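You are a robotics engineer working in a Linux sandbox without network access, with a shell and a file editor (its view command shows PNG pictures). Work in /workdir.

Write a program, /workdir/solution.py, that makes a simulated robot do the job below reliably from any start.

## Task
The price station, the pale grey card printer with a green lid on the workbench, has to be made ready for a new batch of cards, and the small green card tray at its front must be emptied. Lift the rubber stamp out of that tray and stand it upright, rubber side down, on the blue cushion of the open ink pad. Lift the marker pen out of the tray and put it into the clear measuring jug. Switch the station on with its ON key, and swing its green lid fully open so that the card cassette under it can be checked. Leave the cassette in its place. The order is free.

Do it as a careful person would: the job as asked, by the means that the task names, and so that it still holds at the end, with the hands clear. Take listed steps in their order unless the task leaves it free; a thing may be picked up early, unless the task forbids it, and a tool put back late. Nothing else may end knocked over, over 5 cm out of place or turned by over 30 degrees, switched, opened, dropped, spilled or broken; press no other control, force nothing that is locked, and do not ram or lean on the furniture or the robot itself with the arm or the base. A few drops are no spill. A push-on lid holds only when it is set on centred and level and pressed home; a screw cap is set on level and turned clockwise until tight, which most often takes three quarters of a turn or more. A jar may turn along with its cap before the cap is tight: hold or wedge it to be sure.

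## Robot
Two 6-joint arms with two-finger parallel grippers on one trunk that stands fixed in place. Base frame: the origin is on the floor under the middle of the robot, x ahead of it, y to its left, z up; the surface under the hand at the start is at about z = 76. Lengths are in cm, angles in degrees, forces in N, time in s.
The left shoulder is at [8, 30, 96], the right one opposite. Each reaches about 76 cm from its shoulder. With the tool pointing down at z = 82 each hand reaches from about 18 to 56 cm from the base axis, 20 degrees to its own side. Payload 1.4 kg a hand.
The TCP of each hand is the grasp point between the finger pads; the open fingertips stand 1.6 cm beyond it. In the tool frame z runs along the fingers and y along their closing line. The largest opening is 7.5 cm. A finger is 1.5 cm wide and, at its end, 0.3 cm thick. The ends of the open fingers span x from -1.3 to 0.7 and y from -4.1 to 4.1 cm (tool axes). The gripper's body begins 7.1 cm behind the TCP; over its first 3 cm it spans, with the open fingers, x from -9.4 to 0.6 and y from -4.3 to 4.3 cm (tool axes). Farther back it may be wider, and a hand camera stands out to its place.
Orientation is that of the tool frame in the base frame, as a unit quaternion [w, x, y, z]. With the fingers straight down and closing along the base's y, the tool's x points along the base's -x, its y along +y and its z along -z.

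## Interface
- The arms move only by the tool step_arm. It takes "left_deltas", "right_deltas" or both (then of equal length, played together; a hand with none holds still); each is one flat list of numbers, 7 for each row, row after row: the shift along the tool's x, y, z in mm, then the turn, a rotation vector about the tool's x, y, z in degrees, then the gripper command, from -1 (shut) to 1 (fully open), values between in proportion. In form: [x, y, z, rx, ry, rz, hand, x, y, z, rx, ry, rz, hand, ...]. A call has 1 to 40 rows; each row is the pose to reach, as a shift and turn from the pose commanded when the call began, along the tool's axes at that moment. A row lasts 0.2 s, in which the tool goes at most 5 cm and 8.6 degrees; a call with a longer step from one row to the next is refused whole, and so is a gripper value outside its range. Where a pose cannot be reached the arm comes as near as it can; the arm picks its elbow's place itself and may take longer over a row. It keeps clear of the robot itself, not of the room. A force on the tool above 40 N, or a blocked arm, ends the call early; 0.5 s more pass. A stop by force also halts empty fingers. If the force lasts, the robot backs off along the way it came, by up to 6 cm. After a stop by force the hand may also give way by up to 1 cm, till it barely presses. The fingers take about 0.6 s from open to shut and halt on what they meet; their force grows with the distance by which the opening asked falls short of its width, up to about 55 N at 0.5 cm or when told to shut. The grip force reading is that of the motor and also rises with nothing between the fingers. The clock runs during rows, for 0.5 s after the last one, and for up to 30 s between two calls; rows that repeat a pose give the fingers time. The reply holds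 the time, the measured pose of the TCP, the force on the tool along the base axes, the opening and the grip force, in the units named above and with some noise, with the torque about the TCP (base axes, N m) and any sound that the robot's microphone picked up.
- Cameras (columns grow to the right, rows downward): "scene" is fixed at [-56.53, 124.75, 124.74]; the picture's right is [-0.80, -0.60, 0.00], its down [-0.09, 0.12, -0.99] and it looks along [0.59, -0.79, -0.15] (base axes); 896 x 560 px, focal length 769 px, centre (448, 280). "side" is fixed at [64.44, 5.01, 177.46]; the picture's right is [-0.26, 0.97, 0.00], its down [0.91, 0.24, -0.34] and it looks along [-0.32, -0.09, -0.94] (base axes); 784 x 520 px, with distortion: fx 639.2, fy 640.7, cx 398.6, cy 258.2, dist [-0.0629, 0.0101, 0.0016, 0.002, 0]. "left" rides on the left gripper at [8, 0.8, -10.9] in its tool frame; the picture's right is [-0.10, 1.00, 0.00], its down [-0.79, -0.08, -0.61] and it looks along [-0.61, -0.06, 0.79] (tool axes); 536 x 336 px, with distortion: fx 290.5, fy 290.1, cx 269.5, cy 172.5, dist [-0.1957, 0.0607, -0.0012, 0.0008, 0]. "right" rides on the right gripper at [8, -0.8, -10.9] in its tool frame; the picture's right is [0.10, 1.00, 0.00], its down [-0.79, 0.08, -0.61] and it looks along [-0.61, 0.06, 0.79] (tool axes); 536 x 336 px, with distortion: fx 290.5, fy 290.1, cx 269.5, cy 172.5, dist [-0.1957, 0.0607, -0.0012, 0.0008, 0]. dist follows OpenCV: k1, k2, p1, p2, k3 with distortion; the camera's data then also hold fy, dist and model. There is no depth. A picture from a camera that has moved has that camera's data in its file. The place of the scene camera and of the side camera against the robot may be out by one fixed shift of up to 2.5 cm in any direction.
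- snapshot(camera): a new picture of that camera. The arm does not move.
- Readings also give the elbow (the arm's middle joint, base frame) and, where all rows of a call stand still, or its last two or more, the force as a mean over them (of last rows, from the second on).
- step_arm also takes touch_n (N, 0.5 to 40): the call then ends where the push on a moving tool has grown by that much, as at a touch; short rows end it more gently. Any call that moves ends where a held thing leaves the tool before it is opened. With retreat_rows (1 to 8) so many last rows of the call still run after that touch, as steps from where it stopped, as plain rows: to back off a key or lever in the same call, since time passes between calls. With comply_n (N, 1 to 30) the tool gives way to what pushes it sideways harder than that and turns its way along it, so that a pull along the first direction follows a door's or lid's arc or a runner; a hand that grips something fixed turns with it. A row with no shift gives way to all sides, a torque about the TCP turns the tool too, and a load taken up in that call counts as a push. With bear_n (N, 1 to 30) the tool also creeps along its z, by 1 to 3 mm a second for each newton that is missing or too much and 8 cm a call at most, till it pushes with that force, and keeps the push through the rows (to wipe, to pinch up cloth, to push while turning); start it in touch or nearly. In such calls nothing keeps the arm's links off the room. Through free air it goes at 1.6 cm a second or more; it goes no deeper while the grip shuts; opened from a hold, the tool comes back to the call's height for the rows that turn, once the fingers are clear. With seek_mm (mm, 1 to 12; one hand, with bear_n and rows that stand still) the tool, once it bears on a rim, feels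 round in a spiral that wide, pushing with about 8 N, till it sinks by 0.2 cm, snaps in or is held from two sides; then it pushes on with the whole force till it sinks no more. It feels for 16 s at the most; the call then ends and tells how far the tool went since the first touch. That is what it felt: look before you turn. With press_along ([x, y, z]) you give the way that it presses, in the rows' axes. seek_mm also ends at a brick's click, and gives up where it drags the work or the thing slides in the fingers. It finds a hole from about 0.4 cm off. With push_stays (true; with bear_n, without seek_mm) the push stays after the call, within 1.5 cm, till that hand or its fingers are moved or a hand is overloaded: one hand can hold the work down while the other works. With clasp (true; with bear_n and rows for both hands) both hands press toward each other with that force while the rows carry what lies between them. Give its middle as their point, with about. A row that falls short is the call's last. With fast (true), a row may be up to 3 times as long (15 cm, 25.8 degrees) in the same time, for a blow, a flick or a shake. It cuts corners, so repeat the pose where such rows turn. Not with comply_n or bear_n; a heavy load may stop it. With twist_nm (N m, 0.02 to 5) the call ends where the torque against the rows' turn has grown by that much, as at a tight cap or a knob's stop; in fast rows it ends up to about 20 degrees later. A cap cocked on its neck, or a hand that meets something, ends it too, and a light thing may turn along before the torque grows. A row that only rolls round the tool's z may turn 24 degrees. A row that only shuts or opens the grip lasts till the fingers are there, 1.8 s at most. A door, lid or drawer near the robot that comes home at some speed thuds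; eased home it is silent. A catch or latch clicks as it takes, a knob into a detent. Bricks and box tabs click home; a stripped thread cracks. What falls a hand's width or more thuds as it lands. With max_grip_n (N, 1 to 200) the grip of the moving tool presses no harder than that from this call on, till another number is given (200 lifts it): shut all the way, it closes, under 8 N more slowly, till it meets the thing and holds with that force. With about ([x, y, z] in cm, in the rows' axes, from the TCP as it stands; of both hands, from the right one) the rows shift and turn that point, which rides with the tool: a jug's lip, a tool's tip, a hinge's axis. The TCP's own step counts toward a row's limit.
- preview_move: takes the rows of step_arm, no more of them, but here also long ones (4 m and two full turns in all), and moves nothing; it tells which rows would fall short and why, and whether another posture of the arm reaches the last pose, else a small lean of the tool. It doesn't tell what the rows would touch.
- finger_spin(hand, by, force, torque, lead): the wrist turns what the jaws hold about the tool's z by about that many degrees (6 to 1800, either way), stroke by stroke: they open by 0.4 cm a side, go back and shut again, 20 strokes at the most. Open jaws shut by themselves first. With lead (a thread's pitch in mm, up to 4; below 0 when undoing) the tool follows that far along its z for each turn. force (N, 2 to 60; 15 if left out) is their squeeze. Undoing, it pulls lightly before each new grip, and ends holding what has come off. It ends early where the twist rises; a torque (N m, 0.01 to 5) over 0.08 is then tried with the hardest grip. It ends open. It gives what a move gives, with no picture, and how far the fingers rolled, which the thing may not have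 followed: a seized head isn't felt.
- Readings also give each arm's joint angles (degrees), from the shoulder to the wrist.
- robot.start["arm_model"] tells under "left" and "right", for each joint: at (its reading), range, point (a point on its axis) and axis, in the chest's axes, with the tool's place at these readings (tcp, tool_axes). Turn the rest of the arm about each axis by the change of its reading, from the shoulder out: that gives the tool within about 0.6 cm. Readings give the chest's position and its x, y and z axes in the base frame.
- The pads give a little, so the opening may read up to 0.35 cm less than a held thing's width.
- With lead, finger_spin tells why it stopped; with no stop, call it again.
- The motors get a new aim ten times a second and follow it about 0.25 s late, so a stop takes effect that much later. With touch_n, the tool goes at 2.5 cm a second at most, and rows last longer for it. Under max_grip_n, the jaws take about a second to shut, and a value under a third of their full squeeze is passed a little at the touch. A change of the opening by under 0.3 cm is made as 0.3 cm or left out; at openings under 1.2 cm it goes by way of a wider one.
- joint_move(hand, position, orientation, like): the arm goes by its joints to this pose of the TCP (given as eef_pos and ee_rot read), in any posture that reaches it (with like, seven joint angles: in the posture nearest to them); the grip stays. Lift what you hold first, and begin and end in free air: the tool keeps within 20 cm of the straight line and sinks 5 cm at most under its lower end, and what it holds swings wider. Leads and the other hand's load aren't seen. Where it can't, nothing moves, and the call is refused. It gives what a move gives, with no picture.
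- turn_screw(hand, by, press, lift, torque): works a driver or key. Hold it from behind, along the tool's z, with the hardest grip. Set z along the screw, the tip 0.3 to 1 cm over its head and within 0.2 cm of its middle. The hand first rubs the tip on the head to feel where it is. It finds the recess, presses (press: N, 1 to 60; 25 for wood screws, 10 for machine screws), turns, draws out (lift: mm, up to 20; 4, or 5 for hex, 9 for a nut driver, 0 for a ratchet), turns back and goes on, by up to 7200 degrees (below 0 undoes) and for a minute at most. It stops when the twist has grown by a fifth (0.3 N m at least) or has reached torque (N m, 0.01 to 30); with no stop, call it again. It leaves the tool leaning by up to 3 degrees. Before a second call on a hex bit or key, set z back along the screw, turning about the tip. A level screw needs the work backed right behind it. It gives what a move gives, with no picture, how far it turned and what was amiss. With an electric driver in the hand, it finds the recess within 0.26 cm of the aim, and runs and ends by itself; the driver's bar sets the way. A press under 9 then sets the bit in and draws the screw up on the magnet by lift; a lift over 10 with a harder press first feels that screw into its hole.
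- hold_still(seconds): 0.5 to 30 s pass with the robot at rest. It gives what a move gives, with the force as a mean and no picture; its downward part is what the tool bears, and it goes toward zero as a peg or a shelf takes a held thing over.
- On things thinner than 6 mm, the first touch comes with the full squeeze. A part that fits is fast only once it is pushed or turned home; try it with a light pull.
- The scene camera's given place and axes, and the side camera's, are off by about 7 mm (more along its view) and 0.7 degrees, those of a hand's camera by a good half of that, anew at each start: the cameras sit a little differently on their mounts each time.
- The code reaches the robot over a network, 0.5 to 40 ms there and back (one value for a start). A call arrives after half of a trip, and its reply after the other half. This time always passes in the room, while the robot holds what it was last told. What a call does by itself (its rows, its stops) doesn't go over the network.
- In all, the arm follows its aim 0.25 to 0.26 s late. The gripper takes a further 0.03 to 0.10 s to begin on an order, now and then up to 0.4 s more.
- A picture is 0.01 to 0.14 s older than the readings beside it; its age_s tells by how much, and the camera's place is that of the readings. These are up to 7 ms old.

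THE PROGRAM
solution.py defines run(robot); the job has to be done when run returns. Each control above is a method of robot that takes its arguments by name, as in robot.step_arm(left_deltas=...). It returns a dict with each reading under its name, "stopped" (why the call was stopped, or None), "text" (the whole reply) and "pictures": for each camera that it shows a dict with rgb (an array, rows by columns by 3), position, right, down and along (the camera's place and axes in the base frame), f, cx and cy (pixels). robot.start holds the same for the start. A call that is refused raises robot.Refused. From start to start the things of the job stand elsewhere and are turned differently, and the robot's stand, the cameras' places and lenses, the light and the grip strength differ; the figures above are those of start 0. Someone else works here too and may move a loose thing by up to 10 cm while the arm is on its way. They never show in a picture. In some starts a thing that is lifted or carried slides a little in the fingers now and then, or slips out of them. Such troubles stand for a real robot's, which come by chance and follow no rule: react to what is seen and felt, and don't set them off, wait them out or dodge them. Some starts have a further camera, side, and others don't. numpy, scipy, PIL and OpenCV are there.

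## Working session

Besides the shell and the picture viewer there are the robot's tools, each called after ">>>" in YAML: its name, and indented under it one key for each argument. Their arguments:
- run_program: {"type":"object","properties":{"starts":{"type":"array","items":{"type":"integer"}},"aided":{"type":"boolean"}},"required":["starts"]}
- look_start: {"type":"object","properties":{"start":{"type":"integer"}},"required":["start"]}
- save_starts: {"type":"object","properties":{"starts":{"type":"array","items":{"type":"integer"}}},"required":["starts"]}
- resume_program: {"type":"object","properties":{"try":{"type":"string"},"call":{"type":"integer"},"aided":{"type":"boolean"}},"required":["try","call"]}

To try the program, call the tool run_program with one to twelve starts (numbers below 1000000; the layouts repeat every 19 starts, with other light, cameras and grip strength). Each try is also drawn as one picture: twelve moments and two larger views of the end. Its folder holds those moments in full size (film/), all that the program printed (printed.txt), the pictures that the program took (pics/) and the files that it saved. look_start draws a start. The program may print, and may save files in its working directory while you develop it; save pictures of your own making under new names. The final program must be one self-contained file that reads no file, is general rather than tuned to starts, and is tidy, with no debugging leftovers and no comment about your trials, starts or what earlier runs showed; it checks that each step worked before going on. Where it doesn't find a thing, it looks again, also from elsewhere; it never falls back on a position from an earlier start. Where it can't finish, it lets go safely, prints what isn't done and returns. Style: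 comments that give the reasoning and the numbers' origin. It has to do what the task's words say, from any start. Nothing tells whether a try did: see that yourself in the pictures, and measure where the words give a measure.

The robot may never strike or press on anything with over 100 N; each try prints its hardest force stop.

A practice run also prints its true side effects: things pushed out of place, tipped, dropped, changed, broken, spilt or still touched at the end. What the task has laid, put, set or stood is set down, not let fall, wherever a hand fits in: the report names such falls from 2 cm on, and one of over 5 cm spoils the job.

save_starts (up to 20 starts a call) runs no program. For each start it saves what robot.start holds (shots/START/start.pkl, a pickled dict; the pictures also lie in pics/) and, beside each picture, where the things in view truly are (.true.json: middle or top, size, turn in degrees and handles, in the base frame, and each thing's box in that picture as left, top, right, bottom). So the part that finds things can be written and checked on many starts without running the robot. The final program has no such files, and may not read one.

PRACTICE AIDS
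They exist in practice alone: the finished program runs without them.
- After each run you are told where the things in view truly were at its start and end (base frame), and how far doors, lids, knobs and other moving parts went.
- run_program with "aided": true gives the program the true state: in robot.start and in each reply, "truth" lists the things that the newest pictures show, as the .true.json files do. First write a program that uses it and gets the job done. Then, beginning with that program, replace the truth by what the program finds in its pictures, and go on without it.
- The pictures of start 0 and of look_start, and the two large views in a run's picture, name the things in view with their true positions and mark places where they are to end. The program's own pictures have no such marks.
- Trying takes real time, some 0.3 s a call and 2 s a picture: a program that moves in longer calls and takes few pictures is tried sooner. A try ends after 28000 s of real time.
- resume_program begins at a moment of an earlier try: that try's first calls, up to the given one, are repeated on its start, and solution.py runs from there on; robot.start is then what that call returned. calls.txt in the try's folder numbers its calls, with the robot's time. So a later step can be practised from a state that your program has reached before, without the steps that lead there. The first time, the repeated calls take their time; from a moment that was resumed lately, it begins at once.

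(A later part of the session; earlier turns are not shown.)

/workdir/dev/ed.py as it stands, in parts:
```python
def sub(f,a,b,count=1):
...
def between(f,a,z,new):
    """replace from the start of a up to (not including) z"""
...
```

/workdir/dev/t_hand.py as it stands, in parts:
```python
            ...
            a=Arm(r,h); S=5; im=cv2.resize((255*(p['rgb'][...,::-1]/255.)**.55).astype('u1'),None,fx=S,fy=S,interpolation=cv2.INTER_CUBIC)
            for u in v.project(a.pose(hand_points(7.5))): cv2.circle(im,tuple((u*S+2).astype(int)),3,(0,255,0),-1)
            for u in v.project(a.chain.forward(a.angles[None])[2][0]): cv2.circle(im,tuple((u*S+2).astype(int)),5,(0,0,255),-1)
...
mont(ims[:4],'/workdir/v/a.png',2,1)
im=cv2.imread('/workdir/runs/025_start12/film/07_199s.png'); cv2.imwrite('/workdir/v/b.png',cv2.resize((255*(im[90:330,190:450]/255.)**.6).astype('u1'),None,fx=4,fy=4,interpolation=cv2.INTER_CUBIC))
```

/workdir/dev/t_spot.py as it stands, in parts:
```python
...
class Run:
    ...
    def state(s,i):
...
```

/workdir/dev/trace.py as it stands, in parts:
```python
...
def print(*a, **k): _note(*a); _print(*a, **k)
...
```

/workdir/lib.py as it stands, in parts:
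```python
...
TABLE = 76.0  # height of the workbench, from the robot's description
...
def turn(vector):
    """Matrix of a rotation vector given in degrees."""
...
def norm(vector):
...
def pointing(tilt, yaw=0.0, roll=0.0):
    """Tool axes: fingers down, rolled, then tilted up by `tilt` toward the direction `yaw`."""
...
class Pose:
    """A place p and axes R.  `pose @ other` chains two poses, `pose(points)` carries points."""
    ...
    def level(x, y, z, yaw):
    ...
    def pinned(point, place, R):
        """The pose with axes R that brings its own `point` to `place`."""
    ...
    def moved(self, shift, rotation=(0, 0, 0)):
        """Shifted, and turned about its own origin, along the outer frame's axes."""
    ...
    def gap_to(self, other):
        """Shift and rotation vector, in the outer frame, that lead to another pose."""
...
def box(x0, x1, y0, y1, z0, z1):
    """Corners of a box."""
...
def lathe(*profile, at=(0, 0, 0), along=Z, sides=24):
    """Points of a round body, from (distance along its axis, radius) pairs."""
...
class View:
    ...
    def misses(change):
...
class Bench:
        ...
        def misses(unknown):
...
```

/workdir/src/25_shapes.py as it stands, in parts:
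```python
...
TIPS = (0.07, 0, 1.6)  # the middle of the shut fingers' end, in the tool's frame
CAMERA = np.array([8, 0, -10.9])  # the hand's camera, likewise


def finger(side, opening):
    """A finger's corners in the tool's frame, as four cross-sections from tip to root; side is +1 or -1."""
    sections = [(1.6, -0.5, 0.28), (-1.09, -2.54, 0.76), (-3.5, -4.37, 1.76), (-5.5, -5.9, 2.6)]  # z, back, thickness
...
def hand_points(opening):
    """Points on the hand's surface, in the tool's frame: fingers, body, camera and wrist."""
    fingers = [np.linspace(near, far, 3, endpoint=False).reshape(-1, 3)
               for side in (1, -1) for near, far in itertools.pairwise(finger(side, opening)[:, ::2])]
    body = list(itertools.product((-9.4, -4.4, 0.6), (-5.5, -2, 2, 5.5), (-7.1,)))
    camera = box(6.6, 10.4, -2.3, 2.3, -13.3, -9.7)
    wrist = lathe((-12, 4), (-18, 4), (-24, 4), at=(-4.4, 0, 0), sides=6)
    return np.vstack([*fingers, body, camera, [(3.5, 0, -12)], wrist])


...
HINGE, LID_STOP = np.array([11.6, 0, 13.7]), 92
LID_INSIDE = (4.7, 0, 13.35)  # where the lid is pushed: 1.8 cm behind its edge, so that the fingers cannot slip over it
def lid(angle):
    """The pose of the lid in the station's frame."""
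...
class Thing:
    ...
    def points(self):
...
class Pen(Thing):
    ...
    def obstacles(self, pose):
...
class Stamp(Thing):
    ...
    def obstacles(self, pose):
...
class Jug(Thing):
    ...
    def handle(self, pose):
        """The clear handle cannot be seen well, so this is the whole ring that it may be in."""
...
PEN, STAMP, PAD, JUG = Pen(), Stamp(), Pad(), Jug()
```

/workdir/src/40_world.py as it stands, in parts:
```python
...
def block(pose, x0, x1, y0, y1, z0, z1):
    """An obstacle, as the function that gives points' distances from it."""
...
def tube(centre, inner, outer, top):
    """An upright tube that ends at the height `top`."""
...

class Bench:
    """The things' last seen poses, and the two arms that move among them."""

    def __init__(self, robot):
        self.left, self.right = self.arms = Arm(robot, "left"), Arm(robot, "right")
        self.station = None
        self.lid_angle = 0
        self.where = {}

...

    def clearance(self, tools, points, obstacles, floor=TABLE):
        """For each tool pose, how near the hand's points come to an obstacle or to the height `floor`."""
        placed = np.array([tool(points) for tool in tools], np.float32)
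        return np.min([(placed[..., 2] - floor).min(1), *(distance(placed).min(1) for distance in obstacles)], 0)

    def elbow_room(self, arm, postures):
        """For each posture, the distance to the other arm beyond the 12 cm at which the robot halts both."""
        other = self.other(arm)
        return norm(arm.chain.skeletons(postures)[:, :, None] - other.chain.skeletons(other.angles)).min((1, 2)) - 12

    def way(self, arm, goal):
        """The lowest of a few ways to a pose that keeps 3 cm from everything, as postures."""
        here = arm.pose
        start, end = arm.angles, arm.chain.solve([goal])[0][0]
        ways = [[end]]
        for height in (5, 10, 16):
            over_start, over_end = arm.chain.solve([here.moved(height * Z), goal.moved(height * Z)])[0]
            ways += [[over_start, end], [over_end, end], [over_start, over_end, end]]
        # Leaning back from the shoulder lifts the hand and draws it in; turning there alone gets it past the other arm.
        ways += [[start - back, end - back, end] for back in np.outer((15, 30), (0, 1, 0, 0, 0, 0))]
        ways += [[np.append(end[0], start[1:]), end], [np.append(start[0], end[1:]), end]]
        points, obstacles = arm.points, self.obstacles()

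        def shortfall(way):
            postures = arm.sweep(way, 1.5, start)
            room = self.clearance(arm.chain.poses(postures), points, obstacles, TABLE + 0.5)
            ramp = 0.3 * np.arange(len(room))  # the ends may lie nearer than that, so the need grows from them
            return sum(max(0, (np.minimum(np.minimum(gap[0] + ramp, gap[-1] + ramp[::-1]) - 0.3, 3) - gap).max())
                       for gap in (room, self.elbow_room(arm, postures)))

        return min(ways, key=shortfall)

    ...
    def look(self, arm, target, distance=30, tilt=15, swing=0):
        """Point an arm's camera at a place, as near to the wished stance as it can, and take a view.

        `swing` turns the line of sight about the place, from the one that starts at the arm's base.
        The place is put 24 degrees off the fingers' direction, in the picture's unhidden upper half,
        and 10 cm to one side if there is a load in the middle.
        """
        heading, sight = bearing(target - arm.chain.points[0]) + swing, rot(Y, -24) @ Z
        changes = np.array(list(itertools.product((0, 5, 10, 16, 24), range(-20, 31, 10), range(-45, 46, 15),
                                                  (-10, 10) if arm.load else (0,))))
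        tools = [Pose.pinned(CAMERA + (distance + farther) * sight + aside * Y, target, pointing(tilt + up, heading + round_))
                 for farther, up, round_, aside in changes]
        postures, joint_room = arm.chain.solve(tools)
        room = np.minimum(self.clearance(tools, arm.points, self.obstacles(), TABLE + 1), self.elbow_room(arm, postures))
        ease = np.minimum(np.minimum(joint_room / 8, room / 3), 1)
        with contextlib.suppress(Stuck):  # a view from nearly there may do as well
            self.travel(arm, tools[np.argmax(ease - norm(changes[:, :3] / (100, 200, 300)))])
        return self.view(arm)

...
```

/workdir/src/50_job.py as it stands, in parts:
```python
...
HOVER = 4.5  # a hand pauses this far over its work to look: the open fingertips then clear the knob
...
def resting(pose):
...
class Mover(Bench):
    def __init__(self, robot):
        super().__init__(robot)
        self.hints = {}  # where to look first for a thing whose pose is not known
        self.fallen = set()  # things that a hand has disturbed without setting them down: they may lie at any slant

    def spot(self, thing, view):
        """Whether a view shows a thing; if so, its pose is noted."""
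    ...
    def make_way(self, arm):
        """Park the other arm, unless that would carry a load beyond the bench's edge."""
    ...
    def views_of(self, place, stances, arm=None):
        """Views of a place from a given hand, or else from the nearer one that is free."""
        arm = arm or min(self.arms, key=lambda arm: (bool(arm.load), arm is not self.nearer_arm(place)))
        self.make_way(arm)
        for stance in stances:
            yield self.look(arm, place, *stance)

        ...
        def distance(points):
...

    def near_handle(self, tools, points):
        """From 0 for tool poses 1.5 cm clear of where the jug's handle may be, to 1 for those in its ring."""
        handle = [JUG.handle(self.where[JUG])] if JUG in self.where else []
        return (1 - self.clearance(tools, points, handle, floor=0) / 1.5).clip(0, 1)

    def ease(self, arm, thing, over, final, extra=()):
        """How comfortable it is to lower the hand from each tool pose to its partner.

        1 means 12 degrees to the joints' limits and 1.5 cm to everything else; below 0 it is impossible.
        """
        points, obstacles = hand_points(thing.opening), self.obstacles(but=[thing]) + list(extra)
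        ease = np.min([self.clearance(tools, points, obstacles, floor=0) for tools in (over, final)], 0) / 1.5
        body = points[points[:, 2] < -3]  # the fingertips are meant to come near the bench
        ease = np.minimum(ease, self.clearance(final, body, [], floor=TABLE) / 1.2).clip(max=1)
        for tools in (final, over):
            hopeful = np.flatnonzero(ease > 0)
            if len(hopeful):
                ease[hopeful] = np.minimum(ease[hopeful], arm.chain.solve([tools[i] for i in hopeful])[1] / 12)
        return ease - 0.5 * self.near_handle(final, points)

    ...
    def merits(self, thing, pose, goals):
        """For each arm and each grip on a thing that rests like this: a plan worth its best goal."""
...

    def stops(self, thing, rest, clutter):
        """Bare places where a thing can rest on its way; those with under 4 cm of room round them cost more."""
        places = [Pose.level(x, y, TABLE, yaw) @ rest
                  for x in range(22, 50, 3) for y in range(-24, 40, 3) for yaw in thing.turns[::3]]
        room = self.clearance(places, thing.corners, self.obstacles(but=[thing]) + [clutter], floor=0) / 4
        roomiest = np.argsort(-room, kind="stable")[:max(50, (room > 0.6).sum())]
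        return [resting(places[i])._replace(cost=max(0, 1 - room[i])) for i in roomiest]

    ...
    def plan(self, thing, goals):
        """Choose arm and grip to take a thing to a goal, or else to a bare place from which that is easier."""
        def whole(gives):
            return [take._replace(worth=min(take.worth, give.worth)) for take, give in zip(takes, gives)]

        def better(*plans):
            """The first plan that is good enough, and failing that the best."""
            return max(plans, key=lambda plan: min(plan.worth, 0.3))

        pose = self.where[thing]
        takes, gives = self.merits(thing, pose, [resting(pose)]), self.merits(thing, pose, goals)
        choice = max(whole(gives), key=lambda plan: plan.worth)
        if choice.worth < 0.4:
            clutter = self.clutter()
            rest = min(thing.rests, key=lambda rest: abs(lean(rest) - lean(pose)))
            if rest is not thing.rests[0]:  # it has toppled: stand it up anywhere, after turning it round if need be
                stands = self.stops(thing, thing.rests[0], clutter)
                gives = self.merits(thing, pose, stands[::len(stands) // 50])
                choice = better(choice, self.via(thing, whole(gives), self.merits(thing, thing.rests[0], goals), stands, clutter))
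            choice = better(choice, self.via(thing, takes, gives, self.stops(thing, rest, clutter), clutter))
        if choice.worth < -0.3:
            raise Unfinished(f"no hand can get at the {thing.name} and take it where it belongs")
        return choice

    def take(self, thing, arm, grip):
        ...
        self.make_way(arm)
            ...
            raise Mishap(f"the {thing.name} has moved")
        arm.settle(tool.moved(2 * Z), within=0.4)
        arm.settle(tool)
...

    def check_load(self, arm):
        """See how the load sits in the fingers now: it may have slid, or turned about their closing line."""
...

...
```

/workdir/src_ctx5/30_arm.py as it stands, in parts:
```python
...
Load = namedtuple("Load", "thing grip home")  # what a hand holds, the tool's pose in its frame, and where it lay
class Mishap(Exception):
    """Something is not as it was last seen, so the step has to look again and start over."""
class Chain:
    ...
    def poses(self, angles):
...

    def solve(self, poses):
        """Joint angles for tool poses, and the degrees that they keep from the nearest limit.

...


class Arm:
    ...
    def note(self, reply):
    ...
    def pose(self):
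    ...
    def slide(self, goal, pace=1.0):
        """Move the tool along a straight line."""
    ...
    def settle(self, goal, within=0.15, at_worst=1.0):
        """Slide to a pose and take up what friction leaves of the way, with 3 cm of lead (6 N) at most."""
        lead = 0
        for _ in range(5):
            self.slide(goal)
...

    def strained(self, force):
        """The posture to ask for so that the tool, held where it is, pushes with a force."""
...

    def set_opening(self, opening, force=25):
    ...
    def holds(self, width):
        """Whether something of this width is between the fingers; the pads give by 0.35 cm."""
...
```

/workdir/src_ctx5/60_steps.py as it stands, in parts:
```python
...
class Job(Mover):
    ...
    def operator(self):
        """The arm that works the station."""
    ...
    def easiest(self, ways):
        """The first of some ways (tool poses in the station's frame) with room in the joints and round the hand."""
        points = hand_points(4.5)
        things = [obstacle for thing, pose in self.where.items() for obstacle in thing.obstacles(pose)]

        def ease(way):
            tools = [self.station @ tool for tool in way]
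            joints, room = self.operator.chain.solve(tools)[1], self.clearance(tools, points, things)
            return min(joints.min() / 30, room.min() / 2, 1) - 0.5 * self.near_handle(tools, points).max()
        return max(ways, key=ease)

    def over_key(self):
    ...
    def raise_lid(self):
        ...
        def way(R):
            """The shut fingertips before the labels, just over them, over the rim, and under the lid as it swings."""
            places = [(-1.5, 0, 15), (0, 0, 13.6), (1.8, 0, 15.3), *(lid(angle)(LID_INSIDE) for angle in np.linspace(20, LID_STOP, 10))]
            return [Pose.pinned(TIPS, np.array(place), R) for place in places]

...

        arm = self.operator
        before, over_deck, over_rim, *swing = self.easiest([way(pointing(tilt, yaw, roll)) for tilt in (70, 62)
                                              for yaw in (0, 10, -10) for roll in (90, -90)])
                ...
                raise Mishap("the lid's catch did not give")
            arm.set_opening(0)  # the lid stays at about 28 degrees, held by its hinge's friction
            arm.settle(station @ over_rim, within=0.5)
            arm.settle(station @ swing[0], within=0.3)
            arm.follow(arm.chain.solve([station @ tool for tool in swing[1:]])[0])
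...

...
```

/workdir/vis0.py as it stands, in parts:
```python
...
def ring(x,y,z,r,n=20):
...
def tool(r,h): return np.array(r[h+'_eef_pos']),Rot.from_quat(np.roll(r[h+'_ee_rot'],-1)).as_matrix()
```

View /workdir/v/a.png

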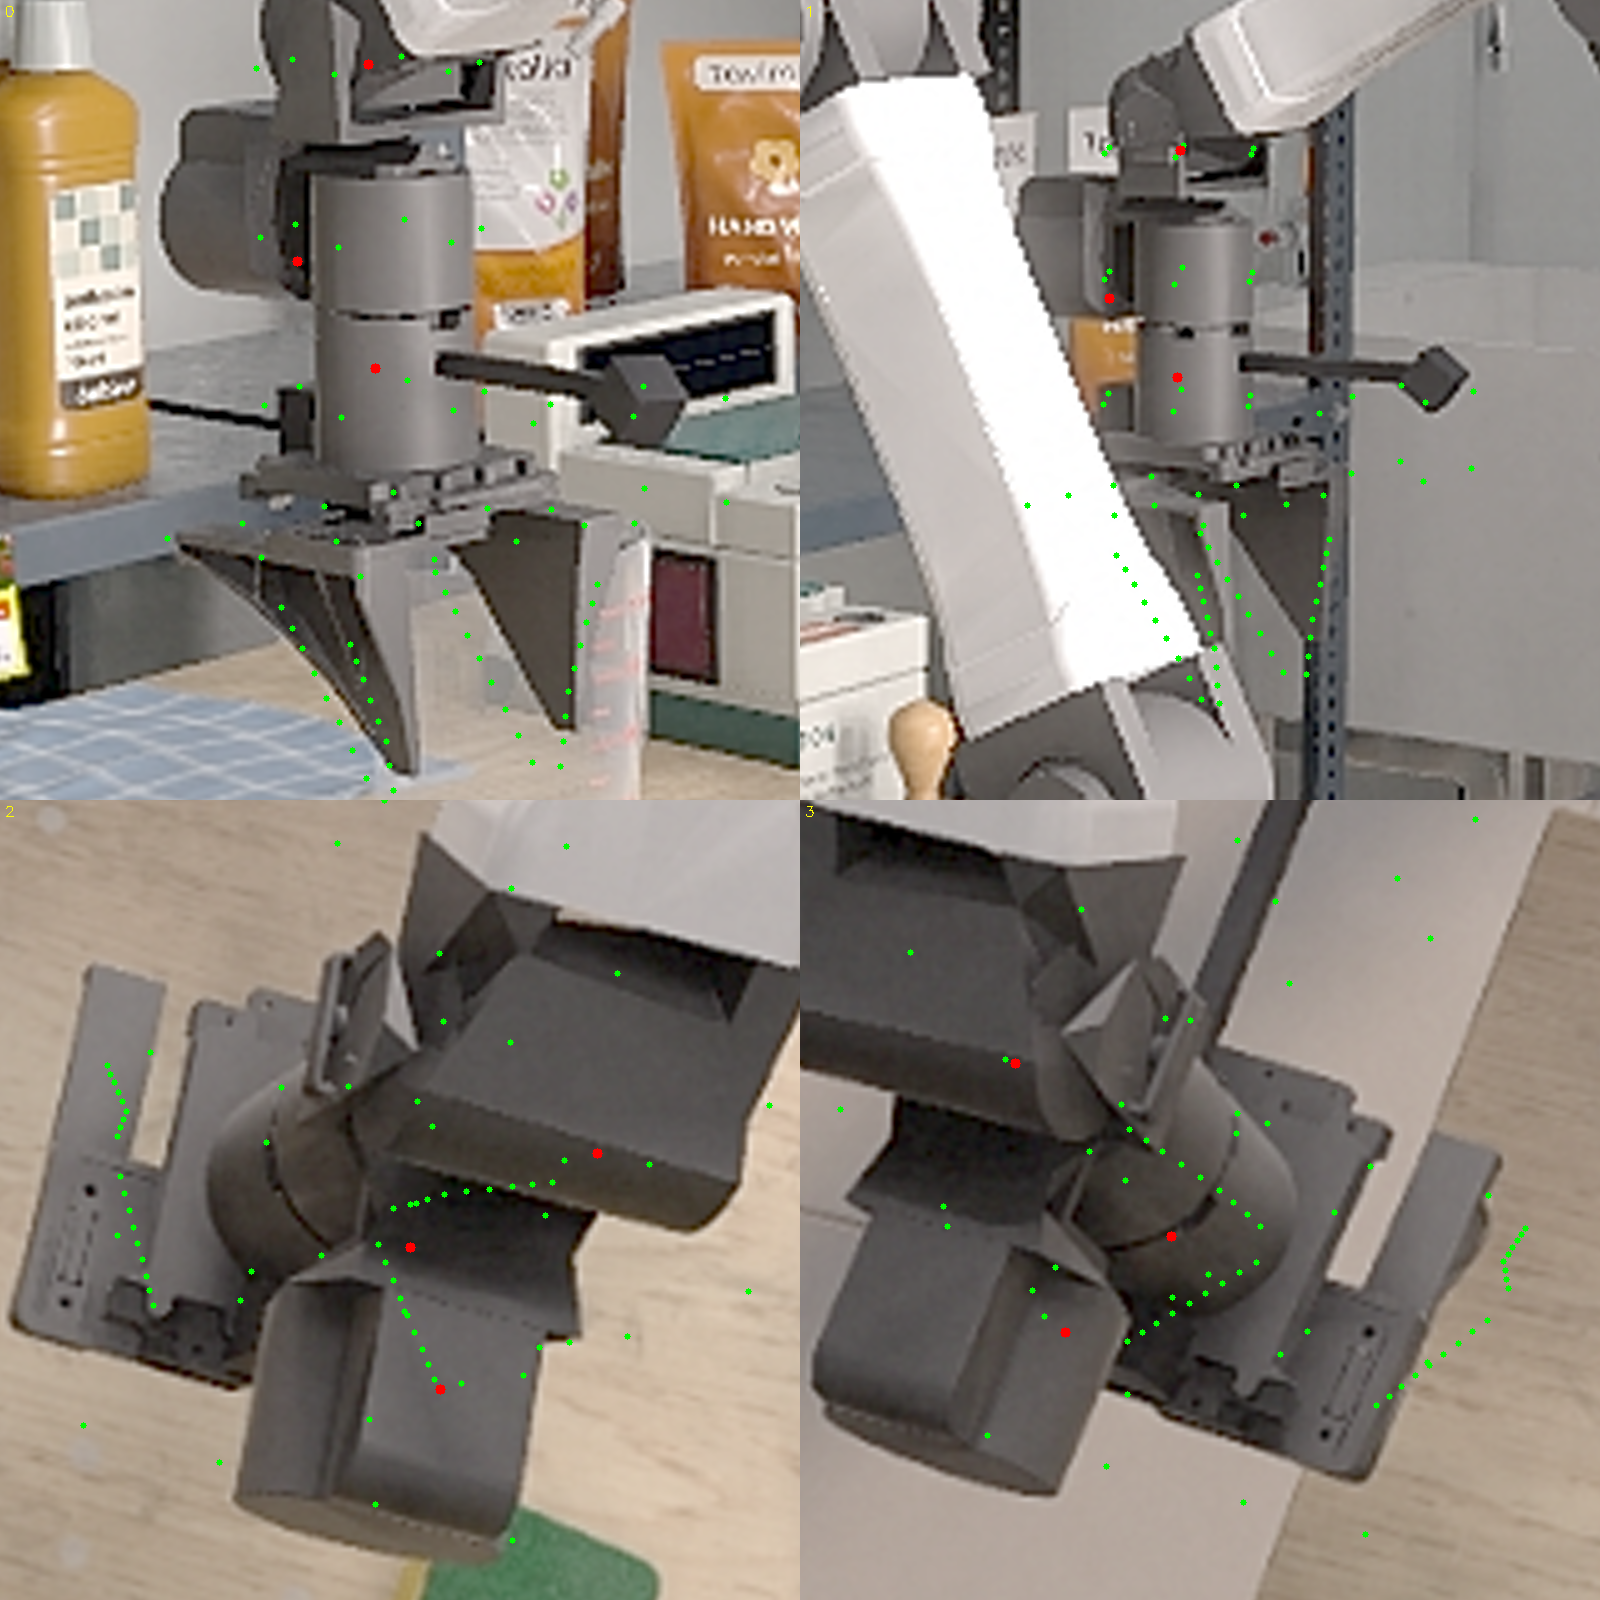

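View /workdir/v/b.png

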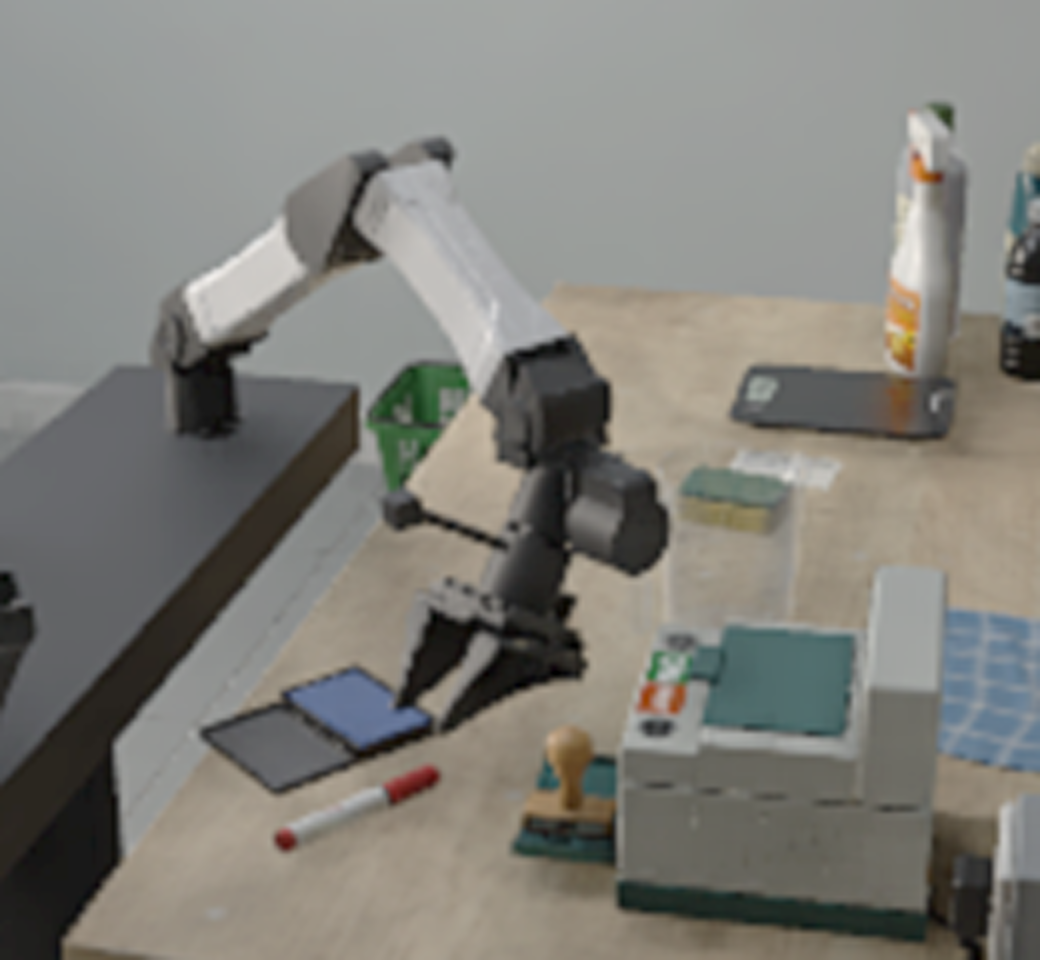

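```bash
cd /workdir
cd dev; cat > e1.py <<'E'
from ed import *
sub('25_shapes.py', '''    """Points on the hand's surface, in the tool's frame: fingers, body, camera and wrist."""''',
 '''    """Points on the hand's surface, in the tool's frame: fingers, body, camera and shaft."""''')
sub('25_shapes.py', '''    wrist = lathe((-12, 4), (-18, 4), (-24, 4), at=(-4.4, 0, 0), sides=6)
    return np.vstack([*fingers, body, camera, [(3.5, 0, -12)], wrist])
''', '''    shaft = lathe((-12, 3.5), (-18, 3.5), at=(-4.4, 0, 0), sides=6)
    return np.vstack([*fingers, body, camera, [(3.5, 0, -12)], shaft])
''')
sub('25_shapes.py', '''CAMERA = np.array([8, 0, -10.9])  # the hand's camera, likewise
''', '''CAMERA = np.array([8, 0, -10.9])  # the hand's camera, likewise
WRIST = np.array([-4.4, 0, -16.6])  # where the last two joints' axes meet, likewise
# The wrist's two motors, from that point: x out along the last axis but one, z toward the forearm.
MOTORS = np.vstack([lathe((5, 3.3), (9.3, 3.3), along=X, sides=6), box(5, 9.3, -2, 2, 4, 4), box(-3.5, 3.5, -4.5, 4.5, 5, 10.5)])
''')
sub('30_arm.py', '''    def solve(self, poses):''', '''    def cloud(self, tools, points):
        """For each tool pose: some points of the hand, and the wrist's motors, which stay in the arm's upright plane."""
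        p, R = np.array([tool.p for tool in tools]), np.array([tool.R for tool in tools])
        wrist = p + R @ WRIST
        across = np.cross(Z, wrist - self.points[0])
        outward = np.cross(R[..., 2], across)
        axes = np.stack([outward, across, np.cross(outward, across)], 1)
        return np.hstack([p[:, None] + points @ R.transpose(0, 2, 1), wrist[:, None] + MOTORS @ (axes / norm(axes)[..., None])])

    def solve(self, poses):''')
between('40_world.py', "    def clearance(", "    def elbow_room(", '''    def handle(self):
        """The jug's handle as a list of obstacles, which is empty while the jug has not been seen."""
        return [JUG.handle(self.where[JUG])] if JUG in self.where else []

    def free_room(self, arm, tools):
        """For each tool pose, how far an arm's hand and load keep from anything that may be there."""
        return clearance(arm.chain.cloud(tools, arm.points), self.obstacles() + self.handle(), TABLE + 0.5)

''')
sub('40_world.py', '''class Bench:''', '''def clearance(clouds, obstacles, floor=0):
    """For each cloud of points, how near it comes to an obstacle or to the height `floor`."""
    return np.min([(clouds[..., 2] - floor).min(1), *(distance(clouds).min(1) for distance in obstacles)], 0)


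class Bench:''')
sub('40_world.py', '''        points, obstacles = arm.points, self.obstacles()

''', '''
''')
sub('40_world.py', "room = self.clearance(arm.chain.poses(postures), points, obstacles, TABLE + 0.5)", "room = self.free_room(arm, arm.chain.poses(postures))")
sub('40_world.py', "np.minimum(self.clearance(tools, arm.points, self.obstacles(), TABLE + 1), self.elbow_room(arm, postures))", "np.minimum(self.free_room(arm, tools), self.elbow_room(arm, postures))")
between('50_job.py', "    def near_handle(", "    def ease(", '''    def near_handle(self, clouds):
        """From 0 for a hand 1.5 cm clear of where the jug's handle may be, to 1 for one in its ring."""
        return (1 - clearance(clouds, self.handle()) / 1.5).clip(0, 1)

''')
between('50_job.py', "        ease = np.min([self.clearance(", "        for tools in (final, over):", '''        high, low = arm.chain.cloud(over, points), arm.chain.cloud(final, points)
        ease = np.minimum(clearance(high, obstacles), clearance(low, obstacles)) / 1.5
        body = np.delete(low, np.flatnonzero(points[:, 2] > -3), 1)  # the fingertips are meant to come near the bench
        ease = np.minimum(ease, clearance(body, [], TABLE) / 1.2).clip(max=1)
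''')
sub('50_job.py', "self.near_handle(final, points)", "self.near_handle(low)")
sub('50_job.py', "room = self.clearance(places, thing.corners, self.obstacles(but=[thing]) + [clutter], floor=0) / 4",
  "corners = thing.corners\n        room = clearance(np.array([place(corners) for place in places]), self.obstacles(but=[thing]) + [clutter]) / 4")
between('60_steps.py', "        points = hand_points(4.5)", "        return max(ways, key=ease)", '''        things = [obstacle for thing, pose in self.where.items() for obstacle in thing.obstacles(pose)]

        def ease(way):
            chain, tools = self.operator.chain, [self.station @ tool for tool in way]
            clouds = chain.cloud(tools, hand_points(4.5))
            joints, room = chain.solve(tools)[1].min(), clearance(clouds, things, TABLE).min()
            return min(joints / 30, room / 2, 1) - 0.5 * self.near_handle(clouds).max()
''')
# the lid
between('60_steps.py', '''            """The shut fingertips before the labels''', "            return [Pose.pinned(TIPS", '''            """The shut fingertips before the labels, just over them, and then under the lid as it swings."""
            places = [(-1.5, 0, 15), (0, 0, 13.6), *(lid(angle)(LID_INSIDE) for angle in np.linspace(17, LID_STOP, 10))]
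''')
between('60_steps.py', "        before, over_deck, over_rim", "        self.make_way(arm)", '''        before, over_deck, *swing = self.easiest([way(pointing(tilt, yaw, roll))
                                                  for tilt in (70, 62) for yaw in (0, 10, -10) for roll in (90, -90)])
''')
sub('60_steps.py', '''            arm.set_opening(0)  # the lid stays at about 28 degrees, held by its hinge's friction
            arm.settle(station @ over_rim, within=0.5)
''', '''            arm.slide(arm.pose.moved(0.8 * Z))  # stop bearing down, or the shut fingers would sink behind the rim
            arm.set_opening(0)  # the lid stays at about 28 degrees, held by its hinge's friction
''')
E
python3 e1.py; cd ..; ./build.sh dev/log.py dev/trace.py; cd dev; cat > t_hit.py <<'E'
from t_spot import *
R=Run('025_start12'); L=R.L; arm=R.b.left; arm.errors=L['errors']['left']
calls={n:(kw,r) for n,k,kw,r in L['calls']}
jug=np.array([53.9,13.1,76]); H=Pose.level(*jug,-82)
j,v=R.state(16); S=j.station
obs=dict(jug=tube(jug,5.2,6.3,90.5),handle=block(H,5,10,-1,1,2,13.5),tray=block(S,-9.6,0,-6.2,6.2,0,3.1),body=block(S,-2.4,18,-9.2,9.2,0,12.8))
pts=hand_points(4.5); print(len(pts))
def rep(P):
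    c=arm.chain.cloud([P],pts)[0]; return ' '.join('%s %.1f(%d)'%(k,o(c).min(),o(c).argmin()) for k,o in obs.items())
for n,prev in ((87,86),(94,93)):
    arm.note(calls[prev][1]); P0=arm.pose
    for i,row in enumerate(np.array(calls[n][0]['left_deltas']).reshape(-1,7)):
        P=P0@Pose(row[:3]/10,turn(row[3:6]))
        if (n==87 and i>9) or (n==94 and i<10): print(n,i,P.p,rep(P))
for n in (87,90,91,92,93,109,114,115):
    arm.note(calls[n][1]); print(n,arm.pose.p,calls[n][1]['left_ft_force'],rep(arm.pose))
E
python3 t_hit.py; sed -i 's/a.pose(hand_points(7.5))/a.chain.cloud([a.pose],hand_points(7.5))[0]/' t_hand.py; python3 t_hand.py >/dev/null
```

```text
69
87 10 [41.01 -3.01 91.4 ] jug 3.9(39) handle 7.3(37) tray 11.8(18) body 8.6(36)
87 11 [40.54 -4.65 90.75] jug 4.3(39) handle 6.6(37) tray 11.2(18) body 6.9(36)
87 12 [40.05 -6.24 90.08] jug 5.5(39) handle 6.5(37) tray 10.6(18) body 5.3(36)
87 13 [39.53 -7.77 89.39] jug 7.2(39) handle 6.9(37) tray 10.0(18) body 3.8(36)
87 14 [38.99 -9.24 88.68] jug 8.7(38) handle 7.8(36) tray 9.5(18) body 2.9(36)
87 15 [ 38.42 -10.65  87.93] jug 9.5(60) handle 8.7(36) tray 9.1(20) body 3.0(36)
87 16 [ 38.53 -10.79  85.42] jug 8.2(66) handle 8.0(74) tray 6.9(24) body 2.9(36)
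87 17 [ 38.52 -10.85  82.92] jug 6.8(66) handle 6.8(74) tray 4.8(28) body 2.9(36)
87 18 [ 38.52 -10.85  82.92] jug 6.8(66) handle 6.8(74) tray 4.8(28) body 2.9(36)
94 0 [ 38.1  -12.04  80.98] jug 6.9(66) handle 6.5(69) tray 2.9(36) body 1.3(80)
94 1 [ 38.17 -12.    83.48] jug 7.6(66) handle 7.8(74) tray 5.4(36) body 3.1(36)
94 2 [ 38.13 -11.87  85.99] jug 9.0(66) handle 8.9(74) tray 7.6(24) body 3.2(36)
94 3 [ 37.97 -11.64  88.5 ] jug 10.5(60) handle 9.9(36) tray 9.8(20) body 3.4(36)
94 4 [39.84 -9.51 89.43] jug 8.5(38) handle 7.2(36) tray 9.8(18) body 2.6(36)
94 5 [41.57 -7.27 90.34] jug 5.7(38) handle 5.0(36) tray 10.2(18) body 4.4(36)
94 6 [43.14 -4.93 91.24] jug 3.5(38) handle 4.3(36) tray 10.9(18) body 6.3(28)
94 7 [44.56 -2.5  92.11] jug 2.8(39) handle 4.9(37) tray 12.1(18) body 6.3(22)
94 8 [45.81  0.   92.97] jug 3.4(39) handle 6.0(37) tray 13.7(18) body 6.3(18)
94 9 [46.9   2.57 93.81] jug 4.1(10) handle 6.2(24) tray 15.7(18) body 7.3(18)
87 [37.93 -9.87 82.98] [1.6, 0.3, 1.1] jug 6.4(66) handle 6.4(74) tray 5.2(28) body 3.2(80)
90 [ 37.27 -10.85  79.39] [-1.8, 2.1, 2.0] jug 6.5(66) handle 5.7(69) tray 2.4(36) body -0.5(80)
91 [ 37.32 -10.94  79.13] [-10.7, 7.7, 4.9] jug 6.5(66) handle 5.6(69) tray 2.1(36) body -0.6(80)
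92 [ 37.34 -10.97  79.08] [-11.2, 8.7, 9.9] jug 6.5(66) handle 5.6(69) tray 2.1(36) body -0.6(80)
93 [ 37.91 -12.    78.5 ] [-2.7, 2.9, 10.5] jug 6.9(66) handle 5.9(69) tray 0.9(36) body -1.0(80)
109 [ 37.49 -11.16  78.16] [0.3, -0.2, 1.4] jug 6.6(66) handle 5.5(69) tray 1.7(36) body -0.7(80)
114 [ 37.43 -11.05  78.  ] [2.7, -0.5, 3.7] jug 6.4(66) handle 5.4(69) tray 1.8(36) body -0.7(80)
115 [ 36.68 -10.27  79.23] [1.4, 0.4, -2.7] jug 6.6(66) handle 5.8(69) tray 2.7(36) body -0.1(80)
```

View /workdir/v/a.png

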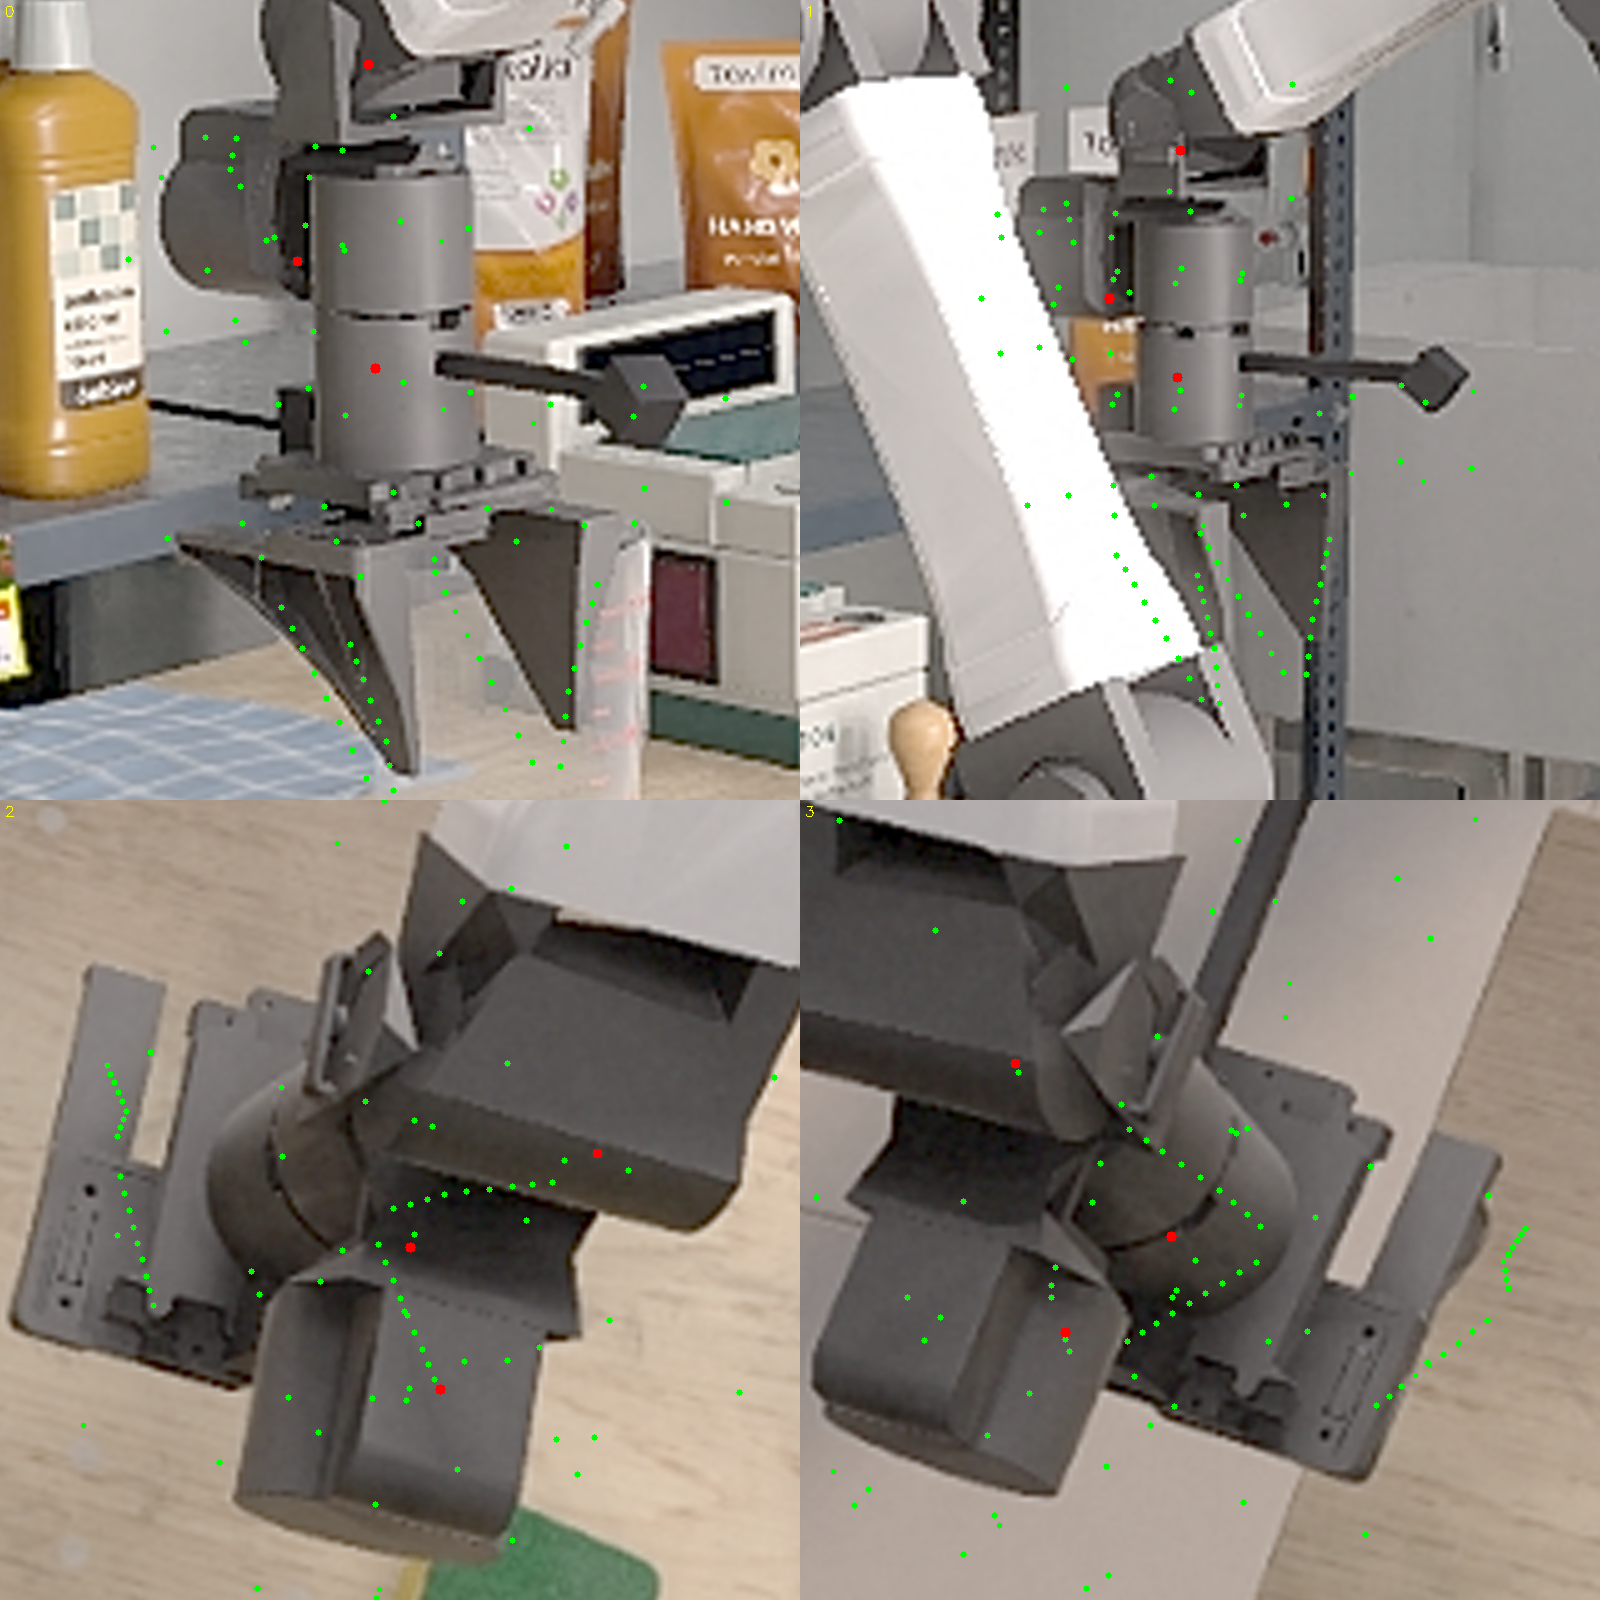

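```bash
cd /workdir/dev; cat > e1.py <<'E'
from ed import *
between('30_arm.py', "        lead = 0\n", "    def strained(", '''        misses = []
        for _ in range(5):
            self.slide(goal)
            shift, rotation = self.pose.gap_to(goal)
            misses.append(shift)
            if norm(misses).sum() > 3 or (norm(shift) < within and norm(rotation) < 10 * within):
                break
        if norm(shift) > at_worst:
            self.slide(self.pose.moved(-sum(misses)))  # give the lead up, or it would put the next move off its way
            raise Mishap(f"the {self.hand} hand stays {norm(shift):.1f} cm short of its aim")

''')
between('50_job.py', "        arm.settle(tool.moved(2 * Z), within=0.4)", "    def check_load(", '''        self.failed.append(tool)  # until the grip is known to hold
        try:
            arm.settle(tool.moved(2 * Z), within=0.4)
            arm.settle(tool)
            arm.set_opening(0)
            if not arm.holds(thing.width):
                arm.set_opening(thing.opening)
                raise Mishap(f"the fingers missed the {thing.name}")
            self.failed.pop()
            arm.load = Load(thing, grip, self.where.pop(thing))
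        finally:
            arm.slide(tool.moved(HOVER * Z))

''')
sub('50_job.py', '''they may lie at any slant
''', '''they may lie at any slant
        self.failed = []  # tool poses at which a grip did not come about
''')
sub('50_job.py', '''        takes, gives = self.merits(thing, pose, [resting(pose)]), self.merits(thing, pose, goals)
''', '''        takes = [self.doubted(plan, pose) for plan in self.merits(thing, pose, [resting(pose)])]
        gives = self.merits(thing, pose, goals)
''')
sub('50_job.py', '''    def stops(self''', '''    def doubted(self, plan, pose):
        """A plan loses worth for each grip like its own that has failed, so that others get their turn."""
        gaps = [(pose @ plan.grip).gap_to(tool) for tool in self.failed]
        return plan._replace(worth=plan.worth - 0.3 * sum(norm(shift) < 3 and norm(rotation) < 20 for shift, rotation in gaps))

    def stops(self''')
E
python3 e1.py; cd ..; ./build.sh dev/log.py dev/trace.py; cat dev/t_plan.py dev/t_p2.py dev/dry.py | head -120
```

```text
from rp import *
from summ import truth
import os; os.chdir('/workdir')
def scene(s,jit=None):
    r=Fake(); r.start=pickle.load(open(f'/workdir/shots/{s}/start.pkl','rb')); b=Job(r); T=truth(s)
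    b.station=Pose(np.r_[np.array(T['price station lid']['centre'][:2])-[6.8,0],76])
    for n,t in dict(pen=PEN,stamp=STAMP,pad=PAD,jug=JUG).items(): b.where[t]=truth_pose(b,T,n)
    c=T['ink pad']; case=Pose.level(*c['centre'],c['yaw']); K=b.station.p
    if jit is not None:
        d=np.r_[jit[1],0]; b.where[jit[0]]=b.where[jit[0]].moved(d)
        if jit[0] is PAD: case=case.moved(d)
    ob=[block(case,-5.5,5.5,-7.2,7.2,-9,99),block(Pose(K),-99,-34,-99,99,-9,99),block(Pose(K),-99,99,-99,-16,-9,99),block(Pose(K),-9,3,50,60,-9,99)]
    b.clutter=lambda:(lambda P:np.hypot(np.min([o(P) for o in ob],0).clip(0),(P[...,2]-TABLE-3).clip(0)))
    b.survey=lambda:iter([0,0,0])
    return b
def show(b,th,goals):
    out=[]
    for _ in range(3):
        t=time.time()
        try: p=b.plan(th,goals())
        except Unfinished as e: out.append('FAIL'); break
        tool=b.where[th]@p.grip; tl=np.degrees(np.arcsin(-tool.R[2,0]))
        if p.goals is None:
            G=goals(); w=b.worths(p.arm,th,[p.grip],G)[0]; g=G[w.argmax()]; f=g.final@p.grip
            out.append(f'{p.arm.hand[0]} {p.worth:.2f} t{tl:.0f} GOAL t{np.degrees(np.arcsin(-f.R[2,0])):.0f} c{g.cost} {time.time()-t:.0f}s'); break
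        b.where[th]=p.goals[0].final; out.append(f'{p.arm.hand[0]} {p.worth:.2f} t{tl:.0f} ->{b.where[th].p[:2].round()} y{b.where[th].yaw:.0f} {time.time()-t:.0f}s')
    return ' ; '.join(out)
if __name__=='__main__':
  for s in map(int,sys.argv[1:]):
    b=scene(s); a=show(b,PEN,b.pen_goals); del b.where[PEN]; print(s,'pen',a,'|| stamp',show(b,STAMP,b.stamp_goals),flush=True)
from t_spot import *
R=Run('021_start9'); j,v=R.state(11)
for a in j.arms: a.errors=R.L['errors'][a.hand]
pose=j.where[STAMP]; print(pose.p,pose.yaw,lean(pose),bearing(pose.R[:,2]),pose(6.22*Z))
grips,costs=zip(*STAMP.grips(pose))
for arm in j.arms:
    w=j.worths(arm,STAMP,grips,[resting(pose)])[:,0]-costs; print(arm.hand); print(w.reshape(6,10))
    print(arm.chain.solve([pose@g for g in grips])[1].reshape(6,10).round(0))
print(j.right.chain.low,j.right.chain.high)
# kinematic dry run without pictures is not possible; only check that the pieces import and plan
import sys; sys.path.insert(0,'/workdir')
from lib import *
import pickle,time
class R:
    def __init__(s,n):
        s.start=pickle.load(open(f'/workdir/shots/{n}/start.pkl','rb')); s.state=dict(s.start); s.ch={h:Chain(s.start,h) for h in('left','right')}; s.calls=0
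    def step_arm(s,**kw):
        s.calls+=1
        for h in('left','right'):
            if h+'_deltas' in kw:
                rows=np.array(kw[h+'_deltas']).reshape(-1,7); assert len(rows)<=40
                d=np.diff(np.vstack([np.zeros(7),rows]),axis=0); assert norm(d[:,:3]).max()<50,d
                Rs=[np.eye(3)]+[turn(r) for r in rows[:,3:6]]; assert max(norm(turn_of(a.T@b)) for a,b in zip(Rs,Rs[1:]))<8.6
                p=Pose(s.state[h+'_eef_pos'],Rotation.from_quat(np.roll(s.state[h+'_ee_rot'],-1)).as_matrix())@Pose(rows[-1,:3]/10,turn(rows[-1,3:6]))
                q,m=s.ch[h].solve([p]); s.state=dict(s.state); s.state.update({h+'_eef_pos':p.p,h+'_ee_rot':np.roll(Rotation.from_matrix(p.R).as_quat(),1),h+'_joint angles':np.insert(q[0],2,0),h+'_gripper_width':(rows[-1,6]+1)*3.75,'stopped':None})
                if s.verbose: print(h,len(rows),p.p.round(1),q[0].round(),m.round())
        return s.state
    verbose=True
    def hold_still(s,seconds): return s.state
    def snapshot(s,camera): return s.start
if __name__=='__main__':
    r=R(0); b=Bench(r); t=time.time()
    def sight(arm,view): return Pose((55,-12,76))
    b.sight_station=sight; b.calibrate(); print(time.time()-t)
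```

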